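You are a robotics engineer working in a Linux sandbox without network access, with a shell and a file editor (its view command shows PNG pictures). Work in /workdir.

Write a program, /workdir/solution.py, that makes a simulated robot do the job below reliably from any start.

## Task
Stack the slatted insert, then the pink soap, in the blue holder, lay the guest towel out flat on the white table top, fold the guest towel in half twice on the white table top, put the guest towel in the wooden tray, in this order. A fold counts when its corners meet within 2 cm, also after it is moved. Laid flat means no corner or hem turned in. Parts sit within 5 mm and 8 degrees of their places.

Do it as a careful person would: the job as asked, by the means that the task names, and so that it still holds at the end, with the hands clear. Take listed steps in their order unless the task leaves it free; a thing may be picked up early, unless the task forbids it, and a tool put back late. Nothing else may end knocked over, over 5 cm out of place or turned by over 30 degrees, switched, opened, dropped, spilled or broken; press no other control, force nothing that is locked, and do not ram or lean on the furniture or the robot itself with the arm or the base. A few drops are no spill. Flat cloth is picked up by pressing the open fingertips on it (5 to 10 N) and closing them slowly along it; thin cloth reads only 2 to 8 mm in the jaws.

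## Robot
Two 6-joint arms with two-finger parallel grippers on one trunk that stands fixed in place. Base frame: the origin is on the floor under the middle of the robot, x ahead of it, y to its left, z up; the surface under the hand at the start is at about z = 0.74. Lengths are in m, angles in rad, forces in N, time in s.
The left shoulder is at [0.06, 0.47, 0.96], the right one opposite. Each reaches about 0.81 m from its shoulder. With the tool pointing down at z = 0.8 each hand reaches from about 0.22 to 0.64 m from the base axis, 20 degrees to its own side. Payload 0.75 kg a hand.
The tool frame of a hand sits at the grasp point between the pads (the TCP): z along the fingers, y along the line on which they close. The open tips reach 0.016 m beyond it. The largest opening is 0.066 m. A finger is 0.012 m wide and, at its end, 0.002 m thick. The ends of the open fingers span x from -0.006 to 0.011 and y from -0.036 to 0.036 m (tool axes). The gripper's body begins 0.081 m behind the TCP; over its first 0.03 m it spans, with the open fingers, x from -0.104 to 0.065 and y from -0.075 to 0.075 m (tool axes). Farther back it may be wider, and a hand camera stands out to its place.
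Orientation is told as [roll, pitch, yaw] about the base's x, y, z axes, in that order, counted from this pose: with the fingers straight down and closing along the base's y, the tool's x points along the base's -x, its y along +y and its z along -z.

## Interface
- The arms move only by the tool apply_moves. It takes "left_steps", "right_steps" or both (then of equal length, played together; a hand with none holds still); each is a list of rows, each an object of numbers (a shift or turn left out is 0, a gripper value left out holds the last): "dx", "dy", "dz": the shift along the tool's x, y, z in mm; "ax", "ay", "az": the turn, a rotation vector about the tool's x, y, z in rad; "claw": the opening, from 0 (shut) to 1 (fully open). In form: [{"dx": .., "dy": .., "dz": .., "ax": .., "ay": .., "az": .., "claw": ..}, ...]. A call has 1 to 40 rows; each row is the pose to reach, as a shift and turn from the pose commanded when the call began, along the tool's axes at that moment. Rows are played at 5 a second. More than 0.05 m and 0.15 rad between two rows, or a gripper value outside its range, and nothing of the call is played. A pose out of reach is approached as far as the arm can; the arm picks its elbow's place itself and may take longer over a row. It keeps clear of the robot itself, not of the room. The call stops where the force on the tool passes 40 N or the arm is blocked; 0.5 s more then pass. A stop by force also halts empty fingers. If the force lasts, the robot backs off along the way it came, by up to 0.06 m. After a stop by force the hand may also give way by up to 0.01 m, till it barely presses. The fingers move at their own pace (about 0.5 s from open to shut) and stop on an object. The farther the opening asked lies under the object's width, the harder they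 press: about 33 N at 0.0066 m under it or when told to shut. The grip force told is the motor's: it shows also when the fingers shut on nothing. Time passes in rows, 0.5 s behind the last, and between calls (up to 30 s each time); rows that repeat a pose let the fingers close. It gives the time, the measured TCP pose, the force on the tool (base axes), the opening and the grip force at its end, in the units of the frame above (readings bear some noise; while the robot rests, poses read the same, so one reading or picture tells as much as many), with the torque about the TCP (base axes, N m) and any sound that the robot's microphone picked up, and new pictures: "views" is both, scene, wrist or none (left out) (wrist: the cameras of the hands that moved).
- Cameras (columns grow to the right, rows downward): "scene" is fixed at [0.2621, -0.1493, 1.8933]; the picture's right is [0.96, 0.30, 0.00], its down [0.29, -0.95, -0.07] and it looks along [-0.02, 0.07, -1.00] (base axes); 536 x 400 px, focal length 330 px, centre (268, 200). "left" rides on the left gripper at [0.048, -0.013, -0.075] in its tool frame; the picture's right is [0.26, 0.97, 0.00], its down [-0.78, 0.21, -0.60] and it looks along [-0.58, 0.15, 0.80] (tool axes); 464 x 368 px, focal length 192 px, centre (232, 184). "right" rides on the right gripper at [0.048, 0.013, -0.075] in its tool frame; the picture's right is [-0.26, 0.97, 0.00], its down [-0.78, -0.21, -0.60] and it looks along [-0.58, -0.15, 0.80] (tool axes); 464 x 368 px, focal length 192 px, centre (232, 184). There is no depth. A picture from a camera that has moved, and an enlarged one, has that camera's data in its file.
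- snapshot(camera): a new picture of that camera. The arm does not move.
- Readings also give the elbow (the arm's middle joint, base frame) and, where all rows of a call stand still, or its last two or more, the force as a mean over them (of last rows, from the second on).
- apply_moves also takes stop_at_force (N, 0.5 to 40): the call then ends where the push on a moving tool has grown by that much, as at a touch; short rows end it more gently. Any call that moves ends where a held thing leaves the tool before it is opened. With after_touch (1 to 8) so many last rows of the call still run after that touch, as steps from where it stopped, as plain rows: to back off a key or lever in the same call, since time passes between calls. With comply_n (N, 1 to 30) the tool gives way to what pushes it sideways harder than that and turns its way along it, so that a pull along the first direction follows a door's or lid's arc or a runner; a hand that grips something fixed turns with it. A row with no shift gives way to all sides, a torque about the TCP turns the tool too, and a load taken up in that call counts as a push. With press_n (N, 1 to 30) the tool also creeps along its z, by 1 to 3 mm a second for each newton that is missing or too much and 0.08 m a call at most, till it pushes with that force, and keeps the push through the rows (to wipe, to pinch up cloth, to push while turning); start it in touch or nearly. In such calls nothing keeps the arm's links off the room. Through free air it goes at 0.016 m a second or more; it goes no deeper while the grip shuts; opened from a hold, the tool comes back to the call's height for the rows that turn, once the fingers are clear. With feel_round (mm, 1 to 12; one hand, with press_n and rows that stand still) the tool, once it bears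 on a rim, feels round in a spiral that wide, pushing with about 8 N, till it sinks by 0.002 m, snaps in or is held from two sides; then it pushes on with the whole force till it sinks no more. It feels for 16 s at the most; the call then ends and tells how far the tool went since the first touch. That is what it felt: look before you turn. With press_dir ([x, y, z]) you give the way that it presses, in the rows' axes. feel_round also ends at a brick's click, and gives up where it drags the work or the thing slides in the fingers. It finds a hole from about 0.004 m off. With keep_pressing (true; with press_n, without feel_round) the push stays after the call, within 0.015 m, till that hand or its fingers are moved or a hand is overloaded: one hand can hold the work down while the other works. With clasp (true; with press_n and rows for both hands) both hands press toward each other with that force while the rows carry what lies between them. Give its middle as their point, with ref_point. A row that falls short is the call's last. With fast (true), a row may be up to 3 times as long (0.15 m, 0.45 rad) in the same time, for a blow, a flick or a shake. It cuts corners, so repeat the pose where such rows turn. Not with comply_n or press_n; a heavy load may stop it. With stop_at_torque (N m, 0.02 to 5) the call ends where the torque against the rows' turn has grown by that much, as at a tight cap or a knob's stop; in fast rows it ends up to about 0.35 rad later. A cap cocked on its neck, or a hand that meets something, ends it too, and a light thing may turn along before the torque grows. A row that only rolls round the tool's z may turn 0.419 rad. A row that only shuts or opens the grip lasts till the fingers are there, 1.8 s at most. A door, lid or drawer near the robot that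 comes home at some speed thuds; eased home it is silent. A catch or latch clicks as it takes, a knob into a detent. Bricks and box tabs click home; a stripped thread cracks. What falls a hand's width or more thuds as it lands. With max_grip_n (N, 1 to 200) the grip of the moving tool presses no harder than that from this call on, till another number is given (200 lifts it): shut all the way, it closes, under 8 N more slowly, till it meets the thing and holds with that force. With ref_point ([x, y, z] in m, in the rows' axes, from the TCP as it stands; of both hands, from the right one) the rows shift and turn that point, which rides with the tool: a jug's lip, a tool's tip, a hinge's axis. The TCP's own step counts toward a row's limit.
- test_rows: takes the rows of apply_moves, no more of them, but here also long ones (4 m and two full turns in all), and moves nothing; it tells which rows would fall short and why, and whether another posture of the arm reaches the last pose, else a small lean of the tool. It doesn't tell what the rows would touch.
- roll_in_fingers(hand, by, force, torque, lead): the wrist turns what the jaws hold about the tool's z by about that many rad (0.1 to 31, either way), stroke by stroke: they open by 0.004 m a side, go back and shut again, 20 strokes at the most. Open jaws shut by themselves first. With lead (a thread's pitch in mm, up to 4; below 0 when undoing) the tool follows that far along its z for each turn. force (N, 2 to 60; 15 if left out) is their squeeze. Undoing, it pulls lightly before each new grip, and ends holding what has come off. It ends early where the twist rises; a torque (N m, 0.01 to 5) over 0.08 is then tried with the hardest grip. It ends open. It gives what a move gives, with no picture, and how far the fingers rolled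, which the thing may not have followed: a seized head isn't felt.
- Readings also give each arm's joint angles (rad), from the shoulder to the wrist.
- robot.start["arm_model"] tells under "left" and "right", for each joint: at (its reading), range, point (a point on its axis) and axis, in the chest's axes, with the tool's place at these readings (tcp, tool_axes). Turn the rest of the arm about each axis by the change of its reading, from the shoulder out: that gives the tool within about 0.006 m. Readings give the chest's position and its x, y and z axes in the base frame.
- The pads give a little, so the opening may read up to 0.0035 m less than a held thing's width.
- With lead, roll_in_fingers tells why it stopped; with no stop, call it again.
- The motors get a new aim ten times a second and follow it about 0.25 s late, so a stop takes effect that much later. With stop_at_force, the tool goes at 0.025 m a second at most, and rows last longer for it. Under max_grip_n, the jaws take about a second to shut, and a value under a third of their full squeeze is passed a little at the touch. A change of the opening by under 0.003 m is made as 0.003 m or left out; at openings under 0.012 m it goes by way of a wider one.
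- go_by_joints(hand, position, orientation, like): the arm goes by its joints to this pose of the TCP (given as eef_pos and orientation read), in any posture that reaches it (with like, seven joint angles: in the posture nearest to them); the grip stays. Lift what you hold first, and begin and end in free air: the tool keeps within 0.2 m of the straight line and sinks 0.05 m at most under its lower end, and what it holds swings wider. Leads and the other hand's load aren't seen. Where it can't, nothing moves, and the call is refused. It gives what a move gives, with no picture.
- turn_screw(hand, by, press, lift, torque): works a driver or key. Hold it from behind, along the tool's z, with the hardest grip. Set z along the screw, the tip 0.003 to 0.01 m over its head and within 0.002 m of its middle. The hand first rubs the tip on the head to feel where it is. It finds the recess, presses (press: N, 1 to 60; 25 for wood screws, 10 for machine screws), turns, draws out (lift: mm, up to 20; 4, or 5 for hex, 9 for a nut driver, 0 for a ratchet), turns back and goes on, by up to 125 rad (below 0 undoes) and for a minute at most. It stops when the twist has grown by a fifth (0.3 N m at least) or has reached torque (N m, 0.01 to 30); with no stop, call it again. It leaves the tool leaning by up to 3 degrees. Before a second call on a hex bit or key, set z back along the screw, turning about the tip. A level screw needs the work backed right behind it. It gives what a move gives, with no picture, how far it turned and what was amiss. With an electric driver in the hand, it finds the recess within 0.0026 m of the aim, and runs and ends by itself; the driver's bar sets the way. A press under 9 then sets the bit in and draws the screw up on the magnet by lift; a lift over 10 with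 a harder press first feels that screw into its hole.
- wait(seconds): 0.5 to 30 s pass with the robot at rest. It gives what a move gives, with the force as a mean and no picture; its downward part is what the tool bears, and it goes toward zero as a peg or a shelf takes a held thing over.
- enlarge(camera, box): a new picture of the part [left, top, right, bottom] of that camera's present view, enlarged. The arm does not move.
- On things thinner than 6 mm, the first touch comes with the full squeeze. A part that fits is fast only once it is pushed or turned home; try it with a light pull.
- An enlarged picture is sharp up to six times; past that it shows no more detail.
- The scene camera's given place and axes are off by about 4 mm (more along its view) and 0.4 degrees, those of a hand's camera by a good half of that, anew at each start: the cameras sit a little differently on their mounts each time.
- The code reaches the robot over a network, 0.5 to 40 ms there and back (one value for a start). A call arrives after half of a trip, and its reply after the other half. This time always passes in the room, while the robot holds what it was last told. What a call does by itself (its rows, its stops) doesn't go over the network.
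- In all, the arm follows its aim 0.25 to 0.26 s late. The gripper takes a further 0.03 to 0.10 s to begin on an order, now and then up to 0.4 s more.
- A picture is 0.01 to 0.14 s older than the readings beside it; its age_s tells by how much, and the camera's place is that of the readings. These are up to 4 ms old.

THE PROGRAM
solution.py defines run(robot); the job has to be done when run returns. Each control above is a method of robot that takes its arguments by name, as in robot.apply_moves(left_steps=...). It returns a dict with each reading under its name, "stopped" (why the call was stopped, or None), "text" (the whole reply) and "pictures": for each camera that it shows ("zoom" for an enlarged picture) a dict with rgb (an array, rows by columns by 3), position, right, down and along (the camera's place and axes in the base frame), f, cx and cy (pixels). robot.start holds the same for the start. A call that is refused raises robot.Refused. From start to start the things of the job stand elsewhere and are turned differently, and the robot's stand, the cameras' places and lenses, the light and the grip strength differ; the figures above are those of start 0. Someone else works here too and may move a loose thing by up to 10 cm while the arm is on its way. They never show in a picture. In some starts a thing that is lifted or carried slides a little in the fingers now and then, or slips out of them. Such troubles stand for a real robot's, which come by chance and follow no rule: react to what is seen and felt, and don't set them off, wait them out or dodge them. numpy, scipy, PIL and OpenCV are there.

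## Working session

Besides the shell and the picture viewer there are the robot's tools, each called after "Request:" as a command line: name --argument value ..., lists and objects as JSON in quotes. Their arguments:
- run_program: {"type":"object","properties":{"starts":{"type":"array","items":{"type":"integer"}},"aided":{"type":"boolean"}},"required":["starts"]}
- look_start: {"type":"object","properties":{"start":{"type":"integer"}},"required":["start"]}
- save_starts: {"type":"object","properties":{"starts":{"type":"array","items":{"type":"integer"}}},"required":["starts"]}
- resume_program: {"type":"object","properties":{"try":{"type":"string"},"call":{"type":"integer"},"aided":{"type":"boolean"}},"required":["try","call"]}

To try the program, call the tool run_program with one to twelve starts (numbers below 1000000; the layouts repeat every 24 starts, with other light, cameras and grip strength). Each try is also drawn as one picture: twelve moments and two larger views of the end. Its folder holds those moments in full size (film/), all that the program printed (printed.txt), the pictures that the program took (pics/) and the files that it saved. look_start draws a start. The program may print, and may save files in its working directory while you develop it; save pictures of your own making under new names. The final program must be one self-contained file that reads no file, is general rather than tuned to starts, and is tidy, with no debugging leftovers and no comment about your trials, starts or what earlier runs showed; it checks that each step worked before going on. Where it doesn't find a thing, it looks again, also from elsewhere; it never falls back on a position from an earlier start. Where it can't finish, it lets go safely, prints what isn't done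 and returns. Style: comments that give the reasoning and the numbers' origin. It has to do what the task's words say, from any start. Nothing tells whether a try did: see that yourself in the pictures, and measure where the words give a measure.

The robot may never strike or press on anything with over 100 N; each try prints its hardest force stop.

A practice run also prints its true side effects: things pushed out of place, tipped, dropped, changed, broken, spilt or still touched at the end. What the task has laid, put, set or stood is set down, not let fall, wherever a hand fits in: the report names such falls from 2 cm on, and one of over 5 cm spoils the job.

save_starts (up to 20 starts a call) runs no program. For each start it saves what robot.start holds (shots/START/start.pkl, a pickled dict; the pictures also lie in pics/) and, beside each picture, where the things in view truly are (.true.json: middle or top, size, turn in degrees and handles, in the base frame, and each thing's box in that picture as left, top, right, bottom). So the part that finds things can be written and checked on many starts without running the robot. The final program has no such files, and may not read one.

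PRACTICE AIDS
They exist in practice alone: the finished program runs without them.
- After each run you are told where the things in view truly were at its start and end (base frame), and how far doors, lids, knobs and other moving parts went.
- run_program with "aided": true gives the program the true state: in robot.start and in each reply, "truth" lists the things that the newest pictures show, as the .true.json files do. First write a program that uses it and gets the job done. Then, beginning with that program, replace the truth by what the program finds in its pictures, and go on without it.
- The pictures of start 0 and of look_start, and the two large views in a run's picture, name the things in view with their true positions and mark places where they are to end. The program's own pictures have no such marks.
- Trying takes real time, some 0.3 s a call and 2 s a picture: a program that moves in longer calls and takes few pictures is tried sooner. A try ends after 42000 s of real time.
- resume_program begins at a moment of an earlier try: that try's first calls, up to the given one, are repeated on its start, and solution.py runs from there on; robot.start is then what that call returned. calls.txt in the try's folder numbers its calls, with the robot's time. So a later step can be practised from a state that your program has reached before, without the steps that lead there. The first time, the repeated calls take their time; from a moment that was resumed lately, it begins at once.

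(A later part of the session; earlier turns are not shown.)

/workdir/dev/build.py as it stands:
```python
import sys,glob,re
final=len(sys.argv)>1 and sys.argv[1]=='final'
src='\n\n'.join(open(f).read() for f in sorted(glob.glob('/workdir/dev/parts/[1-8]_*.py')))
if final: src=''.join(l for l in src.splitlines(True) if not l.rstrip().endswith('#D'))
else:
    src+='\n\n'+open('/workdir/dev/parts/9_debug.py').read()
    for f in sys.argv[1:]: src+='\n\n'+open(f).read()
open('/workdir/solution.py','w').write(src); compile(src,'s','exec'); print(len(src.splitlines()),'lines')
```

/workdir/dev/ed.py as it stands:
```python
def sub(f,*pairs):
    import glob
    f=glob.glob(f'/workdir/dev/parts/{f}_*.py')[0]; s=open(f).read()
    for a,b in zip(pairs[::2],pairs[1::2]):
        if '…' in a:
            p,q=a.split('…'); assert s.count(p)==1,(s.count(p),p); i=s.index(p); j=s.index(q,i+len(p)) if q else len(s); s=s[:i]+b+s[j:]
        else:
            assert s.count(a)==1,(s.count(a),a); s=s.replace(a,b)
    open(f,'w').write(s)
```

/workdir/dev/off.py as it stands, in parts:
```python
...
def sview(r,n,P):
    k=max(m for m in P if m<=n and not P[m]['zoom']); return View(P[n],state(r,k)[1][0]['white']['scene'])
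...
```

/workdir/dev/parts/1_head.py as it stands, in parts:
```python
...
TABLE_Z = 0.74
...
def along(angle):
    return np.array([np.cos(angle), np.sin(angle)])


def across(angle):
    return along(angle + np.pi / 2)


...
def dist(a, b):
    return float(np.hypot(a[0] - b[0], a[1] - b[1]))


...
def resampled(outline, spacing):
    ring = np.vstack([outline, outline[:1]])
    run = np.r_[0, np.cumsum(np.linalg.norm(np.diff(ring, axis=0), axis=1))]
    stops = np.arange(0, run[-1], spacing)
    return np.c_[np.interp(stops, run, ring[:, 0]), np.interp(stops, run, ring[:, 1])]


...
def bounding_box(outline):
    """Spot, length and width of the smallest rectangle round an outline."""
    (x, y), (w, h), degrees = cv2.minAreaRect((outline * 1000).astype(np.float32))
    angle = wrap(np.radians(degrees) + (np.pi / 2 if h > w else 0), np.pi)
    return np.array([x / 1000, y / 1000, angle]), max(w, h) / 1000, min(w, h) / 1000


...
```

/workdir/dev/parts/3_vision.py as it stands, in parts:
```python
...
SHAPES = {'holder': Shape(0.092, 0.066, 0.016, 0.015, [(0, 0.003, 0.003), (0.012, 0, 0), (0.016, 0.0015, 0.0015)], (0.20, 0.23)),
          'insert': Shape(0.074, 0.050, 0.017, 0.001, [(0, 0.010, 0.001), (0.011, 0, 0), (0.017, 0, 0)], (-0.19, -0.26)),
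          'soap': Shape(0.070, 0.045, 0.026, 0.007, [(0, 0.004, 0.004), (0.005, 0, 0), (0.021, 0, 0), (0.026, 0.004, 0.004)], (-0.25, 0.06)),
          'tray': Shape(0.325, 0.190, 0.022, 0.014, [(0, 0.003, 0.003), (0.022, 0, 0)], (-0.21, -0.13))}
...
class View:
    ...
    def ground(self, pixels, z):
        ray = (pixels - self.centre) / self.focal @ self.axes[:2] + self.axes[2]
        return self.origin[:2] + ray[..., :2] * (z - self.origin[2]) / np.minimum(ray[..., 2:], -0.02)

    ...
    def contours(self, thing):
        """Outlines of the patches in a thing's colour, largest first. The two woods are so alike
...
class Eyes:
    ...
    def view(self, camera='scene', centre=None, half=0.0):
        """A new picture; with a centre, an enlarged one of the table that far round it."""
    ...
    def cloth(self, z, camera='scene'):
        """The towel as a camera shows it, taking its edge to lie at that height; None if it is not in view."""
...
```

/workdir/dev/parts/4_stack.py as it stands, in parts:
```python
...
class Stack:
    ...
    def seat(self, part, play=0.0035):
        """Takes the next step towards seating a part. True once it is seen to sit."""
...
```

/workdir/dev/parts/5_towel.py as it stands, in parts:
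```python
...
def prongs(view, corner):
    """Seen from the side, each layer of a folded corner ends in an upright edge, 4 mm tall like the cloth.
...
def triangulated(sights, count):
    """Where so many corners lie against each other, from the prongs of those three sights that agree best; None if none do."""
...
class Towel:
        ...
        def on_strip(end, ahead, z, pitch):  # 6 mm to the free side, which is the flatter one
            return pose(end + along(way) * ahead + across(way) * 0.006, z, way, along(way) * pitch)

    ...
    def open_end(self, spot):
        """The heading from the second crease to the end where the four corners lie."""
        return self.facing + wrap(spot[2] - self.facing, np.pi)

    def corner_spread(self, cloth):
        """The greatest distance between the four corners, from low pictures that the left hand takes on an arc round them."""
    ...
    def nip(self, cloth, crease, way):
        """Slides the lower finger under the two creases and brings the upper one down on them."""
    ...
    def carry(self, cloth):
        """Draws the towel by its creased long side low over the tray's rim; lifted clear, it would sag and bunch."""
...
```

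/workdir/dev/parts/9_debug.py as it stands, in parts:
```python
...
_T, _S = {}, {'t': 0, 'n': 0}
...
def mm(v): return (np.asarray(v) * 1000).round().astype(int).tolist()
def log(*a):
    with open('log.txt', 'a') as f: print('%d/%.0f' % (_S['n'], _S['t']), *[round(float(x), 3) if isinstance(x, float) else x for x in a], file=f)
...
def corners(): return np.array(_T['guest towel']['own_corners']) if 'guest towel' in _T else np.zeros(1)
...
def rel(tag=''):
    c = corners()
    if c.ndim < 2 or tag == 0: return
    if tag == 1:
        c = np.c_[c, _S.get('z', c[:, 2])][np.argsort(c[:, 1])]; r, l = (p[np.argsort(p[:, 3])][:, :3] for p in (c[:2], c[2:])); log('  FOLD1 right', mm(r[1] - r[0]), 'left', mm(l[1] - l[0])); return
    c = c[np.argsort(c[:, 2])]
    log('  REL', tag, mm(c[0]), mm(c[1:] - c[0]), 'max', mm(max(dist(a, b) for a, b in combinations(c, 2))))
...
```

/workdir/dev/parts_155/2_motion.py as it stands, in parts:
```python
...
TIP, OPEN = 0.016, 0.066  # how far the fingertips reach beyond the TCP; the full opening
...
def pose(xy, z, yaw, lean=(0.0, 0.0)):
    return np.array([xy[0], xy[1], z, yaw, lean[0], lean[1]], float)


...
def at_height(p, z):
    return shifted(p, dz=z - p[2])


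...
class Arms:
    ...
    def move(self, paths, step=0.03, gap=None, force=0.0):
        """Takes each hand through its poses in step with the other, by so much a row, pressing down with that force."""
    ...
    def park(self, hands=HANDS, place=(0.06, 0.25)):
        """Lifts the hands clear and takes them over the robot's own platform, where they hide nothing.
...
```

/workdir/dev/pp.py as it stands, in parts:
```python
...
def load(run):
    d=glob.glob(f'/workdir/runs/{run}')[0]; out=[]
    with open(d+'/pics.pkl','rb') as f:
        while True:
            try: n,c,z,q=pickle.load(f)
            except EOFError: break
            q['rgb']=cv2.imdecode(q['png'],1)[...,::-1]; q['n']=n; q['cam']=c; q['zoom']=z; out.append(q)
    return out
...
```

```bash
cd /workdir; cat dev/t12.py; cat dev/x15.py
```

```text
import sys,os; sys.path[:0]=['/workdir','/workdir/dev']
import solution as S; from solution import *; from lowv import lows
S.log=lambda *a: print(*[round(x,2) if isinstance(x,float) else x for x in a])
for r in sys.argv[1:]:
    L=lows(r); groups=[]
    for x in L:
        if groups and np.allclose(groups[-1][-1][4],x[4]): groups[-1].append(x)
        else: groups.append([x])
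    for g in groups:
        sights=[]
        for q,o,ax,w,corner,end,c in g[:5]:
            v=View(q,w); v.origin,v.axes=o,ax; sights.append(prongs(v,corner))
            if os.environ.get('V'): print('   ',q['n'],mm(sights[-1][1]))
        c=c[np.argsort(c[:,2])] if c.ndim>1 else np.zeros((4,3)); print(r,q['cam'],q['n'],mm(c[1:,:2]-c[0,:2]))
        for n in (4,3,2):
            if triangulated(sights,n) is not None: break
PTS = [('155_start10', 234), ('155_start5', 231), ('155_start9', 616), ('155_start18', 350), ('155_start21', 276), ('155_start1', 193)]
def fold2(self, cloth):
    arms = self.arms; depth, side, twist, short, z = V = variant(VS); log('V', V)
    near_left, near_right, far_right, far_left = quadrangle(cloth.outline)
    left, right = (near_left + far_left) / 2, (near_right + far_right) / 2
    way = heading(right - left)
    def on_strip(end, ahead, z, pitch, tw=0): return pose(end + along(way) * ahead + across(way) * side, z, way - tw, along(way - tw) * pitch)
    self.pinch(cloth, {LEFT: on_strip(left, depth, TABLE_Z + 0.006, .8)}, layers=2)
    way, right = -np.pi / 2, np.array([0.39, 0.11])
    arms.move({LEFT: [on_strip(left, -0.03, 0.78, .7), on_strip(right, -0.34, 0.86, 0.4)]})
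    drawn = self.eyes.cloth(cloth.z)
    near_left, near_right, far_right, far_left = quadrangle(drawn.outline[drawn.outline[:, 1] < drawn.outline[:, 1].min() + 0.12])
    right, way = (near_right + far_right) / 2, heading(far_right - near_right) - np.pi / 2
    arms.move({LEFT: [on_strip(right, *stage) for stage in ((-0.30, 0.88, 0.3), (-0.20, 0.89, -0.2), (-0.12, 0.86, -0.5), (-short, z, -0.65, twist))]})
    arms.jaws([LEFT], OPEN)
    arms.move({LEFT: on_strip(right, 0, z + .05, -0.45, twist)}, step=0.01)
    arms.move({LEFT: on_strip(right, -0.03, 0.92, 0.0)})
Towel.fold_across = fold2
def run(robot):
    arms, eyes, towel, stack = revive(robot, *which(robot, PTS))
    persist(arms, towel.step, 2 - towel.folds); c = eyes.find_cloth(.752); rel(towel.folds)
    if np.ptp(corners()[:, 1]) > .04:
        spot, length, width = bounding_box(c.outline); end = towel.open_end(spot)
        corner = spot[:2] + along(end) * length / 2 + across(end) * width / 2; yaw = end + .7
        arms.move({LEFT: [pose(corner - along(yaw) * .16, .86, yaw), pose(corner - along(yaw) * .16, .80, yaw)]}, gap=.02)
        arms.move({LEFT: [pose(corner - along(yaw) * b, z, yaw) for b, z in ((.15, .773), (0, .773), (-.02, .82))]}, step=.012)
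        c = eyes.find_cloth(.752); rel(towel.folds)
VS = [(.028, .018, 0, .037, .79), (.028, .006, .6, .037, .79), (.028, .006, 0, .045, .82)]
),(.51,.915),(.39,.895),(.26,.775). direction flips top flap (096/097)
```

```bash
cd /workdir; ls runs/155_start5 | head -20; grep -n -E "on_strip\(left, 0|Let go|\(-0.30, 0.88" runs/155_start5/*.py dev/*.bak 2>/dev/null | cut -c1-220; python3 dev/sm.py 155 | cut -c1-420
```

```text
calls.txt
film
film.png
log.txt
pics
pics.pkl
printed.txt
solution.py
state.pkl
runs/155_start5/solution.py:1152:        self.pinch(cloth, {LEFT: on_strip(left, 0.018, TABLE_Z + 0.006, 0.8)}, layers=2)
runs/155_start5/solution.py:1162:        # Let go 35 mm short, the pleat between the fingers springs open and the end lands on the other.
runs/155_start5/solution.py:1164:                          ((-0.30, 0.88, 0.3), (-0.20, 0.89, -0.2), (-0.12, 0.86, -0.5), (-0.035, 0.79, -0.65))]})
* 155s1 517/743 si ci cs .D .D ...219:F1(24,-3)(-40,14) .242:Q84 .261:Q84 n9.5 n9.1 .295:Q31 .D .D .D ..434:F1(29,0)(13,-11) .457:Q129 .476:Q118 n9.6 n8.7 .512:Q28 | t743 insert [2,0] z0.754 soap [1,17] z0.776 Done.
* 155s2 447/640 sh sh ch ci ss cs .D .D .D ...306:F1(19,0)(-7,12) 317:!pinch did not take cloth .324:F1(19,-1)(-38,7) .346:Q35 .364:Q33 n9.7 n9.4 .400:Q35 .418:Q34 push push 442:!no push would bring holder nearer to where i 447:!no push would bring holder nearer to where i | t642 insert [4,0] z0.754 soap [7,35] z0.776 Not done: the holder back where it stood
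* 155s4 419/593 ch si ci 65:!row 6 (left hand): held thing left tool; com ci ci ss cs .D .D .D ..298:F1(-4,-5)(30,1) 310:!pinch did not take cloth .317:F1(-4,-4)(51,2) .339:Q22 .358:Q20 n10.0 n9.5 .391:Q25 push push 417:!no push would bring holder nearer to where i 419:!no push would bring holder nearer to where i | t593 insert [2,17] z0.754 soap [4,0] z0.776 Not done: the holder back where it stood
* 155s5 356/517 sh ci ss cs .D .D ...232:F1(8,1)(1,-8) 243:!pinch did not take cloth .250:F1(8,0)(8,-3) .272:Q10 .288:Q10 n10.4 n9.2 .321:Q12 .338:Q13 push | t517 insert [2,0] z0.754 soap [1,0] z0.776 Done.
* 155s7 402/481 ch si ci 106:!cannot find insert 141:!cannot find insert 176:!cannot find insert 211:!cannot find insert 246:!cannot find insert 281:!cannot find insert 316:!cannot find insert 351:!cannot find insert 386:!cannot find insert push | t481 insert [468,681] z0.841 soap [131,855] z0.753 Not done: the insert in the holder; the soap on the insert; sighting the tray; the towel laid out,folded twice and in the
* 155s9 829/1185 sh ch ci cs .D .D .D .....316:F1(6,-4)(-21,15) 328:!pinch did not take cloth .335:F1(5,-4)(-24,8) 347:!pinch did not take cloth .354:F1(6,-4)(-24,8) 366:!pinch did not take cloth .372:F1(5,-5)(-20,9) .395:Q19 .415:Q19 437:!row 2 (right hand): held thing left tool; co .460:Q38 .D .D .563:!pinch did not take cloth .589:anch ..617:F1(-1,-4)(6,-12) 629:!row 3 (left hand): held thing left tool; com .636:F
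* 155s10 388/527 ch si ci ss cs .D .201:!row 3 (right hand): held thing left tool; co ..235:F1(-7,2)(-3,-6) 247:!pinch did not take cloth .254:F1(-8,1)(9,-1) .277:Q14 .294:Q15 n10.8 n6.7 .329:Q23 .347:Q22 push cs | t498 insert [3,0] z0.754 soap [6,17] z0.776 Done.
* 155s14 366/554 ch ci 47:!jaws did not close on insert ci ss cs .D .D ...259:F1(28,12)(5,0) .282:Q34 .301:Q34 n10.6 n9.6 .334:Q20 push push push 366:!no push would bring holder nearer to where i | t554 insert [2,35] z0.754 soap [3,17] z0.776 Not done: the holder back where it stood
* 155s18 471/691 cs sh ci cs 92:!jaws did not close on soap ss cs .D .D .D .D .D 252:anch .D ...351:F1(11,-2)(5,-8) .374:Q13 .395:Q13 n10.0 n9.7 .433:Q13 .450:Q12 push 464:!no push would bring holder nearer to where i 469:!no push would bring holder nearer to where i 471:!no push would bring holder nearer to where i | t691 insert [3,0] z0.754 soap [2,0] z0.776 Not done: the holder back where it stood
* 155s21 379/540 sh ch ci ci ss cs .D .D .D ..277:F1(-3,-4)(3,-10) .300:Q10 .319:Q9 n10.2 n8.5 .354:Q15 push push | t540 insert [3,0] z0.754 soap [3,0] z0.776 Done.
```

```bash
cd /workdir; cat dev/t11.py | head -30; cat dev/lowv.py | head -20; cat dev/off.py | head -20; du -sh runs; nproc; df -h . | tail -1
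```

```text
from off import *
D=pickle.load(open('/workdir/dev/quarters.pkl','rb')); rows=[]
for r,n,c,q,white in D:
    q['rgb']=cv2.imdecode(q['png'],1)[...,::-1]; v=View(q,white); z=c[:,2].min()+.008
    o=resampled(v.ground(v.contours('towel')[0],z),.002); spot,L,W=bounding_box(o); d=c[:,:2].mean(0)-spot[:2]
    e=spot[2] if d@along(spot[2])>0 else spot[2]+np.pi; u=(o-spot[:2])@along(e); w=(o-spot[:2])@across(e)
    def width(a,b): k=(u>a)&(u<b); return np.median(w[k&(w>0)])-np.median(w[k&(w<0)])
    def length(a,b): k=(w>a)&(w<b); return np.median(u[k&(u>0)])-np.median(u[k&(u<0)])
    c=c[np.argsort(c[:,2])]; h=(c[:,:2]-c[0,:2])@across(e); g=(c[:,:2]-c[0,:2])@along(e)
    rows.append((mm(max(dist(a,b) for a,b in combinations(c,2))),r[:3]+'s'+r[9:],'h',mm(h[1:]),'g',mm(g[1:]),'W',mm([width(-.085,-.07),width(.055,.075)]),'L',mm([length(-.05,-.03),length(.03,.05)])))
for x in sorted(rows): print(*[str(y).replace(', ',',') for y in x])
import sys,os,pickle; sys.path.insert(0,'/workdir/dev'); from pp import *
def lows(r):
    P={q['n']:q for q in load(r)}; out=[]
    with open(f'/workdir/runs/{r}/low.pkl','rb') as f:
        while True:
            try: x=pickle.load(f)
            except EOFError: return out
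            out.append((P[x[0]],)+x[1:])
if __name__=='__main__':
    tile([cv2.resize(bgr(x[0],r[:3]+' '),(400,400)) for r in sorted(os.listdir('/workdir/runs'))[-int(sys.argv[1]):] for x in lows(r)],int(sys.argv[2]),float(sys.argv[3]))
import sys,re,pickle; sys.path[:0]=['/workdir/dev','/workdir']; from pp import *; from solution import *
def state(r,call):
    with open(glob.glob(f'/workdir/runs/{r}')[0]+'/state.pkl','rb') as f:
        while True:
            n,a,o=pickle.load(f)
            if n==call: return a,o
def wview(r,n,P):
    "wrist view in map coordinates, and the hand's pose"
    a,o=state(r,n); q=P[n]; h=q['cam']; v=View(q,o[0]['white'].get(h))
    m=np.array([[.26,.97,0],[-.78,.21,-.6],[-.58,.15,.8]])*([[1,1,1]]*3 if h==LEFT else [[-1,1,1],[1,-1,1],[1,-1,1]]); u,_,vt=np.linalg.svd(m); m=u@vt
    axes=v.axes.T@m; tcp=v.origin-axes@[.048,-.013*SIDE[h],-.075]
    A=Arms.__new__(Arms); A.bias=a['bias']; A.reading=lambda h:(tcp,axes)
    return v.carried((tcp,axes),A.true_frame(h,A.bias[h])),A.where(h)
def sview(r,n,P):
    k=max(m for m in P if m<=n and not P[m]['zoom']); return View(P[n],state(r,k)[1][0]['white']['scene'])
def calls(r,word): return [int(l.split('/')[0]) for l in open(glob.glob(f'/workdir/runs/{r}')[0]+'/log.txt') if word in l]
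2.1G	runs
2
/dev/vda        252G  3.7G   78G   5% /
```

```bash
cd /workdir; cat > dev/t13.py <<'E'
from off import *
import os
seen=set()
for r in sorted(os.listdir('/workdir/runs')):
    if not (sys.argv[1]<=r[:3]<=sys.argv[2]) or not os.path.exists(f'/workdir/runs/{r}/log.txt'): continue
    L=[l for l in open(f'/workdir/runs/{r}/log.txt') if 'FOLD1' in l]
    if not L: continue
    P={q['n']:q for q in load(r)}
    for l in L:
        n=int(l.split('/')[0]); t=np.array(re.findall(r'\[(-?\d+), (-?\d+),',l),int)
        if n not in P or P[n]['cam']!='scene' or str(t//3) in seen: continue
        seen.add(str(t//3))
        try: v=sview(r,n,P)
        except Exception as e: continue
        o=resampled(v.ground(v.contours('towel')[0],.75),.002); s,Ln,W=bounding_box(o); a=s[2]%np.pi
        u=(o-s[:2])@along(a); w=(o-s[:2])@across(a)
        def width(c): k=abs(u-c)<.006; return np.ptp(w[k])
        print(r[:3],r[9:],t.tolist(),'max',int(np.hypot(*t.T).max()),'W',mm([width(c) for c in (-Ln/2+.015,-Ln/2+.03,0,Ln/2-.03,Ln/2-.015)]),'L',mm(Ln),mm(W))
E
python3 dev/t13.py 155 197 | sed 's/, /,/g' | sort -k5,5n
```

```text
155 10 [[-7,2],[-3,-6]] max 7 W [129,131,136,134,130] L 401 140
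155 5 [[8,0],[8,-3]] max 8 W [133,134,137,135,135] L 395 143
155 5 [[8,1],[1,-8]] max 8 W [132,133,137,128,126] L 397 143
155 10 [[-8,1],[9,-1]] max 9 W [130,132,137,135,135] L 398 140
155 21 [[-3,-4],[3,-10]] max 10 W [137,137,137,138,134] L 400 142
168 9 [[-5,9],[-2,-6]] max 10 W [138,138,144,137,134] L 393 144
155 18 [[11,-2],[5,-8]] max 11 W [136,138,136,140,140] L 402 143
169 4 [[-10,5],[0,-1]] max 11 W [139,138,141,137,137] L 398 141
162 9 [[2,12],[-3,7]] max 12 W [134,133,138,133,133] L 398 139
155 9 [[-1,-4],[6,-12]] max 13 W [134,136,137,136,134] L 396 142
155 9 [[-1,-4],[11,-11]] max 15 W [133,136,137,136,134] L 393 143
159 1 [[-7,8],[6,-14]] max 15 W [138,139,148,138,138] L 398 150
160 9 [[-7,11],[-17,-5]] max 17 W [138,138,147,139,138] L 396 148
155 9 [[-1,-4],[-17,8]] max 18 W [134,136,138,136,134] L 393 142
163 1 [[-16,9],[-12,-12]] max 18 W [140,140,156,139,139] L 397 157
155 2 [[19,0],[-7,12]] max 19 W [136,134,138,130,129] L 397 143
155 9 [[-1,-4],[-17,9]] max 19 W [134,136,138,136,134] L 394 142
170 14 [[13,14],[-4,4]] max 19 W [138,138,138,135,135] L 401 142
155 9 [[-1,-4],[-20,8]] max 21 W [134,136,138,136,134] L 393 141
155 9 [[0,-4],[-21,6]] max 21 W [134,136,137,136,134] L 393 141
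155 9 [[5,-5],[-20,9]] max 21 W [134,134,140,129,128] L 393 144
166 14 [[1,9],[-22,5]] max 22 W [136,136,137,137,137] L 397 141
158 9 [[11,0],[20,-12]] max 23 W [136,136,139,137,138] L 395 146
167 1 [[6,7],[17,-16]] max 23 W [128,130,142,142,141] L 397 146
155 9 [[0,-4],[-23,7]] max 24 W [134,135,138,136,134] L 392 141
155 9 [[5,-4],[-24,8]] max 25 W [133,134,140,132,131] L 394 144
155 9 [[6,-4],[-21,15]] max 25 W [133,134,138,138,140] L 397 144
155 9 [[6,-4],[-24,8]] max 25 W [133,134,140,129,127] L 392 144
161 1 [[-8,2],[16,-20]] max 25 W [138,138,146,143,140] L 402 149
157 1 [[25,-14],[20,-17]] max 28 W [117,117,140,141,142] L 401 147
165 4 [[-28,6],[-17,-3]] max 28 W [147,147,153,142,141] L 400 155
155 1 [[29,0],[13,-11]] max 29 W [122,122,124,142,141] L 400 143
164 9 [[-29,2],[-23,-8]] max 29 W [147,148,154,146,144] L 394 156
155 14 [[28,12],[5,0]] max 30 W [148,146,138,134,132] L 403 148
155 4 [[-4,-5],[30,1]] max 30 W [138,137,137,134,133] L 393 140
155 2 [[19,-1],[-38,7]] max 38 W [137,135,138,124,123] L 396 143
156 1 [[34,6],[-37,14]] max 39 W [147,136,143,154,156] L 396 157
155 1 [[24,-3],[-40,14]] max 42 W [120,119,124,129,130] L 397 131
155 4 [[-4,-4],[51,2]] max 51 W [138,137,136,120,120] L 397 138
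```

```bash
cd /workdir/dev; cat > e.py <<'E'
from ed import sub
sub(5,
'    def corner_spread(self, cloth):…    def nip(', '''    def corner_spread(self, cloth, in_tray):
        """The greatest distance between the corners, from low pictures taken on an arc round them; None if they do not
        show. On the table all four must; in the tray the camera looks over the rim, and the lowest ones may be hidden."""
        arms, (spot, length, width) = self.arms, bounding_box(cloth.outline)
        end, sights = self.open_end(spot), []
        corner = spot[:2] + along(end) * length / 2 + across(end) * width / 2
        hand, back, height, arc = ((RIGHT, 0.17, 0.047, [(0.45, 0.45), (0.95, 0.2)]) if in_tray else
                                   (LEFT, 0.22, 0.012, [(1.2, 0.45), (0.55, 0.45)]))
        for k, (bearing, lean) in enumerate(np.linspace(*arc, 4)):
            p = pose(corner - along(end - bearing) * back, TABLE_Z + height, end - bearing, along(end - bearing) * lean)
            if k == 0:
                arms.move({hand: at_height(p, 0.87)}, gap=OPEN)
            arms.move({hand: p}, step=0.015)
            self.eyes.view(hand)
            v = self.eyes.view(hand, corner, 0.045)
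            sights.append(prongs(v, corner))
            with open('low.pkl', 'ab') as o: _pk.dump((_S['n'], v.origin, v.axes, v.white, corner, end, corners()), o)  #D
        arms.park([hand])
        for count in (4, 3, 2) if in_tray else (4,):
            found = triangulated(sights, count)
            if found is not None:
                log('NOTE', 'M%d=%d' % (count, mm(max(dist(a, b) for a, b in combinations(found, 2)))))  #D
                return max(dist(a, b) for a, b in combinations(found, 2))
        log('NOTE', 'M?')  #D
        return None

    def start_over(self, cloth):
        """Gives up folds that do not count. The towel is then taken up by a free corner, away from the creases."""
        spot = bounding_box(cloth.outline)[0]
        free = self.open_end(spot) + 0.6 if self.folds == 2 else 1.0
        self.folds, self.last_held = 0, spot[:2] - along(free) * 0.12
        self.attempts += 1
        log('NOTE', 'REDO')  #D

''',
'''            self.folds = 0
        if self.folds == 2:''','''            self.start_over(cloth)
        if self.folds == 2:''',
'''        if np.all(extent < np.array(SHAPES['tray'][:2]) / 2 - 0.006):  # inside its 6 mm walls
            return True
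''','''        if np.all(extent < np.array(SHAPES['tray'][:2]) / 2 - 0.006):  # inside its 6 mm walls
            if (self.corner_spread(cloth, in_tray=True) or 0.0) < 0.019:  # the task's 2 cm, less the error of measuring
                return True
            self.start_over(cloth)
            return False
''',
'''        else:
            self.carry(cloth)
''','''        elif (self.corner_spread(cloth, in_tray=False) or 1.0) < min(0.016 + 0.001 * self.attempts, 0.019):
            self.carry(cloth)  # this adds a few millimetres, so the first attempts are held to a closer fit
        else:
            self.start_over(cloth)
''',
'''        self.folds = 0
        self.facing''','''        self.folds = self.attempts = 0
        self.facing''',
'''    _, length, width = bounding_box(cloth.outline)
    least, most''','''    spot, length, width = bounding_box(cloth.outline)
    u, v = ((cloth.outline - spot[:2]) @ np.array([along(spot[2]), across(spot[2])]).T).T
    ends = [np.ptp(v[abs(u - side * (length / 2 - 0.025)) < 0.006]) for side in (-1, 1)]
    if folds == 1 and not all(0.126 < end < 0.145 for end in ends):
        return False
    least, most''',
'on_strip(left, 0.028, TABLE_Z','on_strip(left, 0.025, TABLE_Z',
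'''        return next((p for p in poses if p is not None), None)

    def approach''','''        return next((p for p in poses if p is not None and not self.on_rim(p)), None)

    def on_rim(self, p):
        """Whether an open fingertip would come down within 12 mm of the tray's rim."""
        fingers = p[:2] - self.tray[:2] + np.outer([-0.03, 0, 0.03], across(p[3]))
        outside = abs(fingers @ np.array([along(self.tray[2]), across(self.tray[2])]).T) - np.array(SHAPES['tray'][:2]) / 2
        return outside.max(1).max() > -0.018 and outside.max(1).min() < 0.012

    def approach''')
sub(4,'spare=0.025','spare=0.015','for turn in np.linspace(-0.4, 0.4, 5)]','for turn in np.linspace(-0.36, 0.36, 5)]','play=0.0035','play=0.003','play * 26','play * 30')
sub(6,'towel.step, 30','towel.step, 80',"stack.seat('soap', 0.0047)","stack.seat('soap', 0.0045)")
E
python3 e.py; cd ..; python3 dev/build.py; python3 -c "import solution"
```

```text
1457 lines
```

Request:
run_program --starts '[3,7,12,17]' --aided true

```text
start 3: the program ran to its end; ended at 3157 s after 2113 calls; force stops 0; side effects: none; picture: runs/198_start3/film.png
truly, at the start (base frame, m): soap holder middle [0.629, 0.221, 0.748], turned -28.0 degrees; slatted insert middle [0.513, 0.506, 0.748], turned 166.0 degrees; guest soap middle [0.664, 0.379, 0.753], turned 119.0 degrees; guest towel middle [0.306, 0.349, 0.761], its own corners [[0.305, 0.44, 0.743], [0.262, 0.318, 0.743], [0.317, 0.212, 0.743], [0.381, 0.451, 0.743]], 28% lying open; white table top top [0.57, 0.03, 0.74], turned -90.0 degrees; towel tray top [0.564, -0.248, 0.746], turned -107.0 degrees; wooden tray middle [0.564, -0.248, 0.751], turned -107.0 degrees
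truly, at the end (base frame, m): soap holder middle [0.633, 0.224, 0.748], turned -27.0 degrees; slatted insert middle [0.632, 0.225, 0.754], turned 153.0 degrees; guest soap middle [0.631, 0.225, 0.776], turned 153.0 degrees; guest towel middle [0.396, 0.12, 0.743], its own corners [[0.527, -0.079, 0.743], [0.531, 0.319, 0.743], [0.257, 0.314, 0.744], [0.254, -0.075, 0.743]], 99% lying open; white table top top [0.57, 0.03, 0.74], turned -90.0 degrees; towel tray top [0.564, -0.249, 0.746], turned -106.0 degrees
Setback: the pinch did not take the cloth
Setback: the pinch did not take the cloth
Setback: the pinch did not take the cloth
Setback: the move stopped: stopped in row 5 (right hand): the held thing left the tool; the commanded pose is now the measured one
Setback: the move stopped: stopped in row 3 (left hand): the held thing left the tool; the commanded pose is now the measured one
Setback: the pinch did not take the cloth
Setback: the pinch did not take the cloth
Setback: the pinch did not take the cloth
Setback: the pinch did not take the cloth
Setback: the pinch did not take the cloth
Setback: the pinch did not take the cloth
Setback: the move stopped: stopped in row 3 (right hand): the held thing left the tool; the commanded pose is now the measured one
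Setback: the pinch did not take the cloth
Setback: the pinch did not take the cloth
Setback: the pinch did not take the cloth
Setback: the pinch did not take the cloth
Setback: the pinch did not take the cloth
Setback: the pinch did not take the cloth
Setback: the pinch did not take the cloth
Setback: the pinch did not take the cloth
Setback: the pinch did not take the cloth
Setback: the pinch did not take the cloth
Setback: the pinch did not take the cloth
t3122 insert [1, 0] z0.754 soap [1, 0] z0.776
t3155 insert [1, 0] z0.754 soap [2, 0] z0.776
Not done: the towel laid out, folded twice and in the tray

start 7: the program ran to its end; ended at 3362 s after 2156 calls; force stops 1, the hardest at 42 N; side effects: none; picture: runs/198_start7/film.png
truly, at the start (base frame, m): soap holder middle [0.51, 0.126, 0.748], turned -113.0 degrees; slatted insert middle [0.615, 0.162, 0.748], turned -1.0 degrees; guest soap middle [0.469, 0.008, 0.753], turned 121.0 degrees; guest towel middle [0.325, 0.185, 0.759], its own corners [[0.309, 0.287, 0.743], [0.281, 0.156, 0.743], [0.277, 0.086, 0.769], [0.388, 0.304, 0.743]], 32% lying open; white table top top [0.52, -0.12, 0.74], turned -90.0 degrees; towel tray top [0.466, -0.482, 0.746], turned -93.0 degrees
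truly, at the end (base frame, m): soap holder middle [0.519, 0.128, 0.748], turned -120.0 degrees; slatted insert middle [0.52, 0.126, 0.754], turned 60.0 degrees; guest soap middle [0.519, 0.128, 0.776], turned 58.0 degrees; guest towel middle [0.394, 0.054, 0.754], its own corners [[0.499, 0.086, 0.765], [0.484, 0.092, 0.743], [0.489, 0.089, 0.749], [0.506, 0.079, 0.755]], 25% lying open; white table top top [0.52, -0.12, 0.74], turned -90.0 degrees; towel tray top [0.466, -0.482, 0.746], turned -93.0 degrees
Setback: row 1 steps farther than a row can; nothing moved
Setback: the move stopped: stopped in row 18 (left hand): the arm was blocked; the commanded pose is now the measured one
Setback: the towel is not where it was
Setback: the pinch did not take the cloth
Setback: the move stopped: stopped in row 5 (left hand): the force on the tool passed its limit at 42 N (the readings are from after the stop); the commanded pose is now the measured one
Setback: the towel is not where it was
Setback: the move stopped: stopped in row 18 (left hand): the arm was blocked; the commanded pose is now the measured one
Setback: the move stopped: stopped in row 3 (left hand): the held thing left the tool; the commanded pose is now the measured one
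t3328 insert [2, 0] z0.754 soap [2, 17] z0.776
t3359 insert [2, 0] z0.754 soap [0, 35] z0.776
Not done: the towel laid out, folded twice and in the tray

start 12: the program ran to its end; ended at 464 s after 344 calls; force stops 0; side effects: none; picture: runs/198_start12/film.png
truly, at the start (base frame, m): soap holder middle [0.527, 0.11, 0.748], turned -58.0 degrees; slatted insert middle [0.572, 0.247, 0.748], turned 166.0 degrees; guest soap middle [0.523, -0.093, 0.753], turned -158.0 degrees; guest towel middle [0.3, 0.262, 0.76], its own corners [[0.297, 0.367, 0.743], [0.252, 0.241, 0.743], [0.24, 0.124, 0.757], [0.389, 0.367, 0.743]], 31% lying open; white table top top [0.52, -0.12, 0.74], turned -90.0 degrees; towel tray top [0.426, -0.445, 0.746], turned -77.0 degrees; wooden tray middle [0.426, -0.445, 0.751], turned -77.0 degrees
truly, at the end (base frame, m): soap holder middle [0.536, 0.113, 0.748], turned -55.0 degrees; slatted insert middle [0.536, 0.112, 0.754], turned 126.0 degrees; guest soap middle [0.534, 0.113, 0.776], turned 125.0 degrees; guest towel middle [0.427, -0.443, 0.76], its own corners [[0.504, -0.367, 0.755], [0.512, -0.364, 0.761], [0.505, -0.365, 0.767], [0.508, -0.358, 0.749]], 26% lying open; white table top top [0.52, -0.12, 0.74], turned -90.0 degrees; towel tray top [0.426, -0.445, 0.746], turned -77.0 degrees
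t435 insert [0, 17] z0.754 soap [2, 17] z0.776
t462 insert [1, 17] z0.754 soap [2, 0] z0.776
Done.

start 17: the program ran to its end; ended at 3702 s after 2435 calls; force stops 0; side effects: none; picture: runs/198_start17/film.png
truly, at the start (base frame, m): soap holder middle [0.505, 0.113, 0.748], turned 142.0 degrees; slatted insert middle [0.553, 0.29, 0.748], turned -156.0 degrees; guest soap middle [0.675, 0.141, 0.753], turned 91.0 degrees; guest towel middle [0.349, 0.366, 0.76], its own corners [[0.339, 0.467, 0.743], [0.307, 0.335, 0.743], [0.301, 0.24, 0.758], [0.431, 0.479, 0.743]], 29% lying open; white table top top [0.57, 0.03, 0.74], turned -90.0 degrees; towel tray top [0.469, -0.241, 0.746], turned -91.0 degrees; wooden tray middle [0.469, -0.241, 0.751], turned -91.0 degrees
truly, at the end (base frame, m): soap holder middle [0.516, 0.12, 0.748], turned 142.0 degrees; slatted insert middle [0.516, 0.118, 0.754], turned 142.0 degrees; guest soap middle [0.517, 0.117, 0.776], turned 141.0 degrees; guest towel middle [0.445, 0.049, 0.754], its own corners [[0.404, 0.129, 0.743], [0.539, -0.144, 0.758], [0.334, -0.016, 0.75], [0.391, 0.148, 0.771]], 38% lying open; white table top top [0.57, 0.03, 0.74], turned -90.0 degrees; towel tray top [0.469, -0.241, 0.746], turned -91.0 degrees
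Setback: the jaws did not close on the insert
Setback: the jaws did not close on the insert
Setback: the move stopped: stopped in row 5 (left hand): the held thing left the tool; the commanded pose is now the measured one
Setback: the pinch did not take the cloth
Setback: row 1 steps farther than a row can; nothing moved
Setback: the pinch did not take the cloth
Setback: the move stopped: stopped in row 14 (right hand): the held thing left the tool; the commanded pose is now the measured one
Setback: the pinch did not take the cloth
t3665 insert [3, 0] z0.754 soap [2, 17] z0.776
t3699 insert [2, 0] z0.754 soap [3, 17] z0.776
Not done: the towel laid out, folded twice and in the tray
```

```bash
cd /workdir; python3 dev/sm.py 198 | sed 's/pinch did not take cloth/P/g'
```

```text
* 198s3 2111/3155 ci sh ch ci ss cs .D ....265:F1(2,11)(-12,-7) .287:Q18 .304:Q21 M? REDO .D .D .D ...483:anch .485:F1(-13,10)(3,-15) .507:Q92 .525:Q29 M? REDO .D .D .D .649:!P .674:anch ...724:F1(-16,8)(0,-19) .746:Q125 .764:Q141 M? REDO .D .D .D .D .D .929:!P 935:anch ..970:!P ..1007:F1(-8,11)(11,-27) .1029:Q26 .1046:Q25 M? REDO .D .D .D .D .D .D .D D D .D D 1346:!row 5 (right hand): held thing left tool; co .1364:!row 3 (left hand): held thing left tool; com .D .D .D .D .D .1533:anch 1534:anch .1550:!P 1556:anch .1571:!P 1576:anch .1593:!P .1614:!P .1636:!P ..1680:!P 1686:anch ..1721:!row 3 (right hand): held thing left tool; co ..1763:!P 1769:anch .1782:!P ..1825:!P .1846:!P .1867:!P .1888:!P ..1929:!P .1949:!P ..1992:!P ..2032:!P 2038:anch ..2072:!P .push | t3155 insert [1,0] z0.754 soap [2,0] z0.776 Not done: the towel laid out,folded twice and in the tray
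* 198s7 2152/3359 ch si ci ci ss cs .D .D .D ...293:F1(12,13)(-7,1) .316:Q23 .334:Q23 350:reach M? REDO 352:reach .356:reach 358:reach 359:reach 359:!row 1 steps farther than a row can; nothing  360:reach 362:anch .377:!row 18 (left hand): arm was blocked; command 381:anch .D .D ...504:F1(64,-17)(-6,9) .526:Q70 .544:Q69 557:reach M? REDO .D .D .D ..684:F1(-11,2)(-11,-7) .706:Q109 .724:Q111 737:reach 740:reach M? REDO 742:reach 743:anch .D .D .D ...883:F1(12,-10)(0,-8) .905:Q100 .922:Q100 935:reach M? REDO .943:!towel is not where it was .D .D D .1047:!P ...1101:F1(2,16)(-5,-10) .1123:Q20 .1141:Q20 1154:reach M? REDO .D ...1259:F1(13,14)(10,-10) .1281:Q45 .1298:Q42 1311:reach 1314:reach M? REDO .1323:!row 5 (left hand): force on tool passed its  .D .D .D .D .D ...1508:F1(5,10)(5,-3) .1531:Q99 .1549:Q92 1562:reach 1565:reach M? REDO 1567:reach .1571:reach 1572:!towel is not where it was 1573:reach 1575:anch 1576:reach .1590:!row 18 (left hand): arm was blocked; command 1593:reach .1608:!row 3 (left hand): held thing left tool; com .D .D .D .D ...1782:F1(-8,-2)(5,-12) .1805:Q89 .1823:Q93 1839:reach 1840:anch M? REDO .D .D .D .D .D .D .D ..2103:F1(-11,2)(-1,-6) .2125:Q23 push | t3359 insert [2,0] z0.754 soap [0,35] z0.776 Not done: the towel laid out,folded twice and in the tray
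* 198s12 342/462 sh ch ci ss cs .D ..222:F1(2,10)(7,-11) .244:Q10 .261:Q11 274:reach 277:reach M4=10 n10.7 n8.8 .311:Q10 M4=10 push | t462 insert [1,17] z0.754 soap [2,0] z0.776 Done.
* 198s17 2431/3699 ch ci ci 74:!jaws did not close on insert ci ci 113:!jaws did not close on insert ci ci 150:!row 5 (left hand): held thing left tool; com sh ss cs cs .D .D .D .D ....504:F1(-11,8)(0,-7) .527:Q21 .546:Q20 562:reach M4=19 REDO 564:reach .568:reach 570:reach 571:reach 586:!P 588:reach 590:anch 591:reach .595:reach 597:reach 598:reach 605:reach 605:!row 1 steps farther than a row can; nothing  608:reach .D .D .D .D .................D ..1134:F1(-9,6)(-9,-9) .1157:Q102 .1175:Q106 1191:reach M? REDO 1193:reach .1197:reach 1199:reach 1200:reach 1210:!P 1212:reach 1214:anch .D .D .D .D ..1377:!row 14 (right hand): held thing left tool; c .D 1406:anch .D .D 1485:anch 1486:anch ...1537:F1(5,17)(-13,-2) .1560:Q37 .1578:Q36 REDO D ...1677:F1(12,15)(-5,3) .1700:Q27 .1719:Q26 M? REDO .D .D .D .D .D .D 1934:reach 1935:reach 1968:anch ..1997:F1(-3,15)(-10,-8) .2020:Q124 .2038:Q132 REDO D .D .....2227:anch .2229:F1(-11,9)(-9,-8) .2252:Q25 .2271:Q25 2287:reach M? REDO 2289:reach .2293:reach 2295:reach 2296:reach 2306:!P 2308:reach 2310:anch .D .D .D push | t3699 insert [2,0] z0.754 soap [3,17] z0.776 Not done: the towel laid out,folded twice and in the tray
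```

```bash
cd /workdir; for s in 3 7 12 17; do grep -E "FOLD1|REL|gaps \[[0-9]+\]$" runs/198_start$s/log.txt | awk '/FOLD1/{f=$0;k=0;next} /gaps/{g=$3;next} /REL/{if(k++==0) print f, g, $0}' | sed -E 's/, /,/g; s/ +/ /g; s/FOLD1 right//; s/REL 2 \[[-0-9,]+\]//; s/\/[0-9]+//g'; done; echo; for s in 5 10 18 21 9; do grep -E "FOLD1|REL|gaps \[[0-9]+\]$" runs/155_start$s/log.txt | awk '/FOLD1/{f=$0;k=0;next} /gaps/{g=$3;next} /REL/{if(k++==0) print f, g, $0}' | sed -E 's/, /,/g; s/ +/ /g; s/FOLD1 right//; s/REL 2 \[[-0-9,]+\]//; s/\/[0-9]+//g'; done
```

```text
265  [2,11,2] left [-12,-7,6] [89] 287  [[2,11,2],[-3,6,7],[10,15,8]] max 18
485  [-13,10,5] left [3,-15,9] [100] 507  [[5,16,1],[-4,24,6],[8,92,34]] max 92
724  [-16,8,4] left [0,-19,4] [89] 746  [[-16,9,4],[8,4,28],[-67,104,43]] max 125
1007  [-8,11,13] left [11,-27,4] [122] 1029  [[9,0,3],[-12,4,6],[14,1,15]] max 26
293  [12,13,-1] left [-7,1,8] [91] 316  [[14,12,3],[5,-9,6],[2,0,18]] max 23
504  [64,-17,0] left [-6,9,1] [125] 526  [[47,-44,1],[70,-6,5],[61,-19,15]] max 70
684  [-11,2,9] left [-11,-7,5] [91] 706  [[-9,3,6],[8,7,17],[7,109,25]] max 109
883  [12,-10,21] left [0,-8,5] [106] 905  [[-13,5,6],[-1,-19,17],[3,81,27]] max 100
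1101  [2,16,4] left [-5,-10,14] [103] 1123  [[12,-5,4],[5,14,5],[15,-3,20]] max 20
1259  [13,14,-4] left [10,-10,8] [91] 1281  [[-44,-9,1],[-29,4,1],[-17,-7,16]] max 45
1508  [5,10,2] left [5,-3,5] [91] 1531  [[8,8,4],[-5,-14,14],[-11,85,42]] max 99
1782  [-8,-2,10] left [5,-12,4] [122] 1805  [[-7,-3,9],[-17,-11,28],[-10,78,34]] max 89
2103  [-11,2,10] left [-1,-6,13] [129] 2125  [[-10,2,7],[-17,-15,12],[-18,-5,22]] max 23
222  [2,10,12] left [7,-11,10] [122] 244  [[2,9,6],[9,5,14],[3,10,18]] max 10
504  [-11,8,13] left [0,-7,7] [129] 527  [[-11,7,6],[-12,-14,9],[-3,2,19]] max 21
1134  [-9,6,9] left [-9,-9,12] [91] 1157  [[-9,6,6],[-4,-6,10],[-31,92,39]] max 102
1537  [5,17,5] left [-13,-2,10] [129] 1560  [[12,16,3],[-15,-9,18],[0,5,27]] max 37
1677  [12,15,3] left [-5,3,6] [84] 1700  [[15,13,4],[7,-13,17],[5,9,38]] max 27
1997  [-3,15,6] left [-10,-8,19] [118] 2020  [[-1,14,6],[0,-13,16],[-39,105,47]] max 124
2229  [-11,9,4] left [-9,-8,11] [91] 2252  [[2,-10,2],[-4,9,5],[20,2,13]] max 25

250  [8,0,3] left [8,-3,3] [119] 272  [[10,0,4],[10,-3,15],[7,6,20]] max 10
254  [-8,1,5] left [9,-1,4] [122] 277  [[2,2,6],[-4,0,21],[-10,10,24]] max 14
351  [11,-2,5] left [5,-8,3] [70] 374  [[12,0,5],[5,1,16],[0,6,23]] max 13
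277  [-3,-4,4] left [3,-10,7] [119] 300  [[2,-5,6],[-3,-10,7],[-2,-7,20]] max 10
372  [5,-5,11] left [-20,9,0] [85] 395  [[7,-4,5],[16,-10,12],[-1,-10,21]] max 19
```

```bash
cd /workdir; python3 dev/pp.py 6 0.5 198s3:265z,287z,485z,507z,724z,746z 198s7:684z,706z,1101z,1123z,2103z,2125z 198s17:504z,527z,1134z,1157z,2229z,2252z; cat dev/pp.py | head -30; diff <(sed -n '/def fold_lengthwise/,/def fold_across/p' runs/155_start5/solution.py) <(sed -n '/def fold_lengthwise/,/def fold_across/p' solution.py)
```

```text
import pickle,sys,glob,cv2,numpy as np
def load(run):
    d=glob.glob(f'/workdir/runs/{run}')[0]; out=[]
    with open(d+'/pics.pkl','rb') as f:
        while True:
            try: n,c,z,q=pickle.load(f)
            except EOFError: break
            q['rgb']=cv2.imdecode(q['png'],1)[...,::-1]; q['n']=n; q['cam']=c; q['zoom']=z; out.append(q)
    return out
def tile(ims,cols,scale,out='/workdir/m1.png'):
    ims=[cv2.resize(i,None,fx=scale,fy=scale,interpolation=cv2.INTER_AREA) for i in ims]; h=max(i.shape[0] for i in ims); w=max(i.shape[1] for i in ims)
    M=np.zeros((h*((len(ims)+cols-1)//cols),w*cols,3),np.uint8)
    for k,i in enumerate(ims): M[k//cols*h:k//cols*h+i.shape[0],k%cols*w:k%cols*w+i.shape[1]]=i
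    cv2.imwrite(out,M)
def bgr(q,tag=''):
    im=np.ascontiguousarray(q['rgb'][...,::-1]); cv2.putText(im,tag+str(q['n']),(4,24),0,.8,(0,255,255),2); return im
if __name__=='__main__':  # pp.py cols scale run:n,n,n run:n-n ...
    ims=[]
    for a in sys.argv[3:]:
        r,ns=a.split(':'); P=load(r.replace('s','_start'))
        for n in ns.split(','):
            k=n.rstrip('zw'); lo,hi=(k.split('-')*2)[:2]
            ims+=[bgr(q,r.split('s')[1]+':') for q in P if int(lo)<=q['n']<=int(hi) and (n[-1]!='z' or q['zoom']) and (n[-1]!='w' or q['cam']!='scene')]
    tile(ims,int(sys.argv[1]),float(sys.argv[2]))
6,15c6,13
<         self.abreast([(0.48, 0.82), (0.42, 1.03), (0.50, 1.03)], toe)
<         arms.robot.wait(seconds=1)  # till it hangs still
<         self.abreast([(0.50, 1.01), (0.38, 0.95), (0.335, 0.89), (0.345, 0.85), (0.38, 0.825), (0.41, 0.81)], toe)
<         lower = {h: self.corner_ahead(h) for h in HANDS}
<         log('  lower', mm(list(lower.values())), mm(corners()))  #D
<         # The held corners stick out 10 mm. The second fold will draw the upper layer 7 mm to the left, so it is laid to the right.
<         middle = (lower[LEFT][1] + lower[RIGHT][1]) / 2 - 0.010
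<         # The carry will draw the lower right corner out by 18 mm, so the one on it is laid half of that beyond it.
<         x = {LEFT: lower[LEFT][0] - 0.008, RIGHT: lower[RIGHT][0] - 0.008 + 0.009}
<         arms.move({h: [pose([x[h], middle + HALF_SPAN * SIDE[h]], z, -toe * SIDE[h]) for z in (0.785, 0.756)] for h in HANDS}, step=0.01)
---
>         path = [(0.225, 0.82), (0.17, 1.03), (0.30, 1.03), (0.30, 1.03), (0.29, 1.0), (0.26, 0.985), (0.15, 0.98), (0.10, 0.93), (0.08, 0.90)]
>         self.abreast([(self.near + x, z) for x, z in path], toe)
>         for stages in ([(-0.118, 0.89), (-0.108, 0.85), (-0.07, 0.82), (-0.05, 0.80)], [(-0.025, 0.775), (-0.005, 0.756)]):
>             lower = {h: self.corner_ahead(h) for h in HANDS}
>             log('  lower', mm(list(lower.values())), mm(corners())); _S['z'] = corners()[..., -1]  #D
>             middle = (lower[LEFT][1] + lower[RIGHT][1]) / 2
>             arms.move({h: [pose([lower[h][0] + x, middle + HALF_SPAN * SIDE[h]], z, -toe * SIDE[h]) for x, z in stages]
>                        for h in HANDS}, step=0.015)
```

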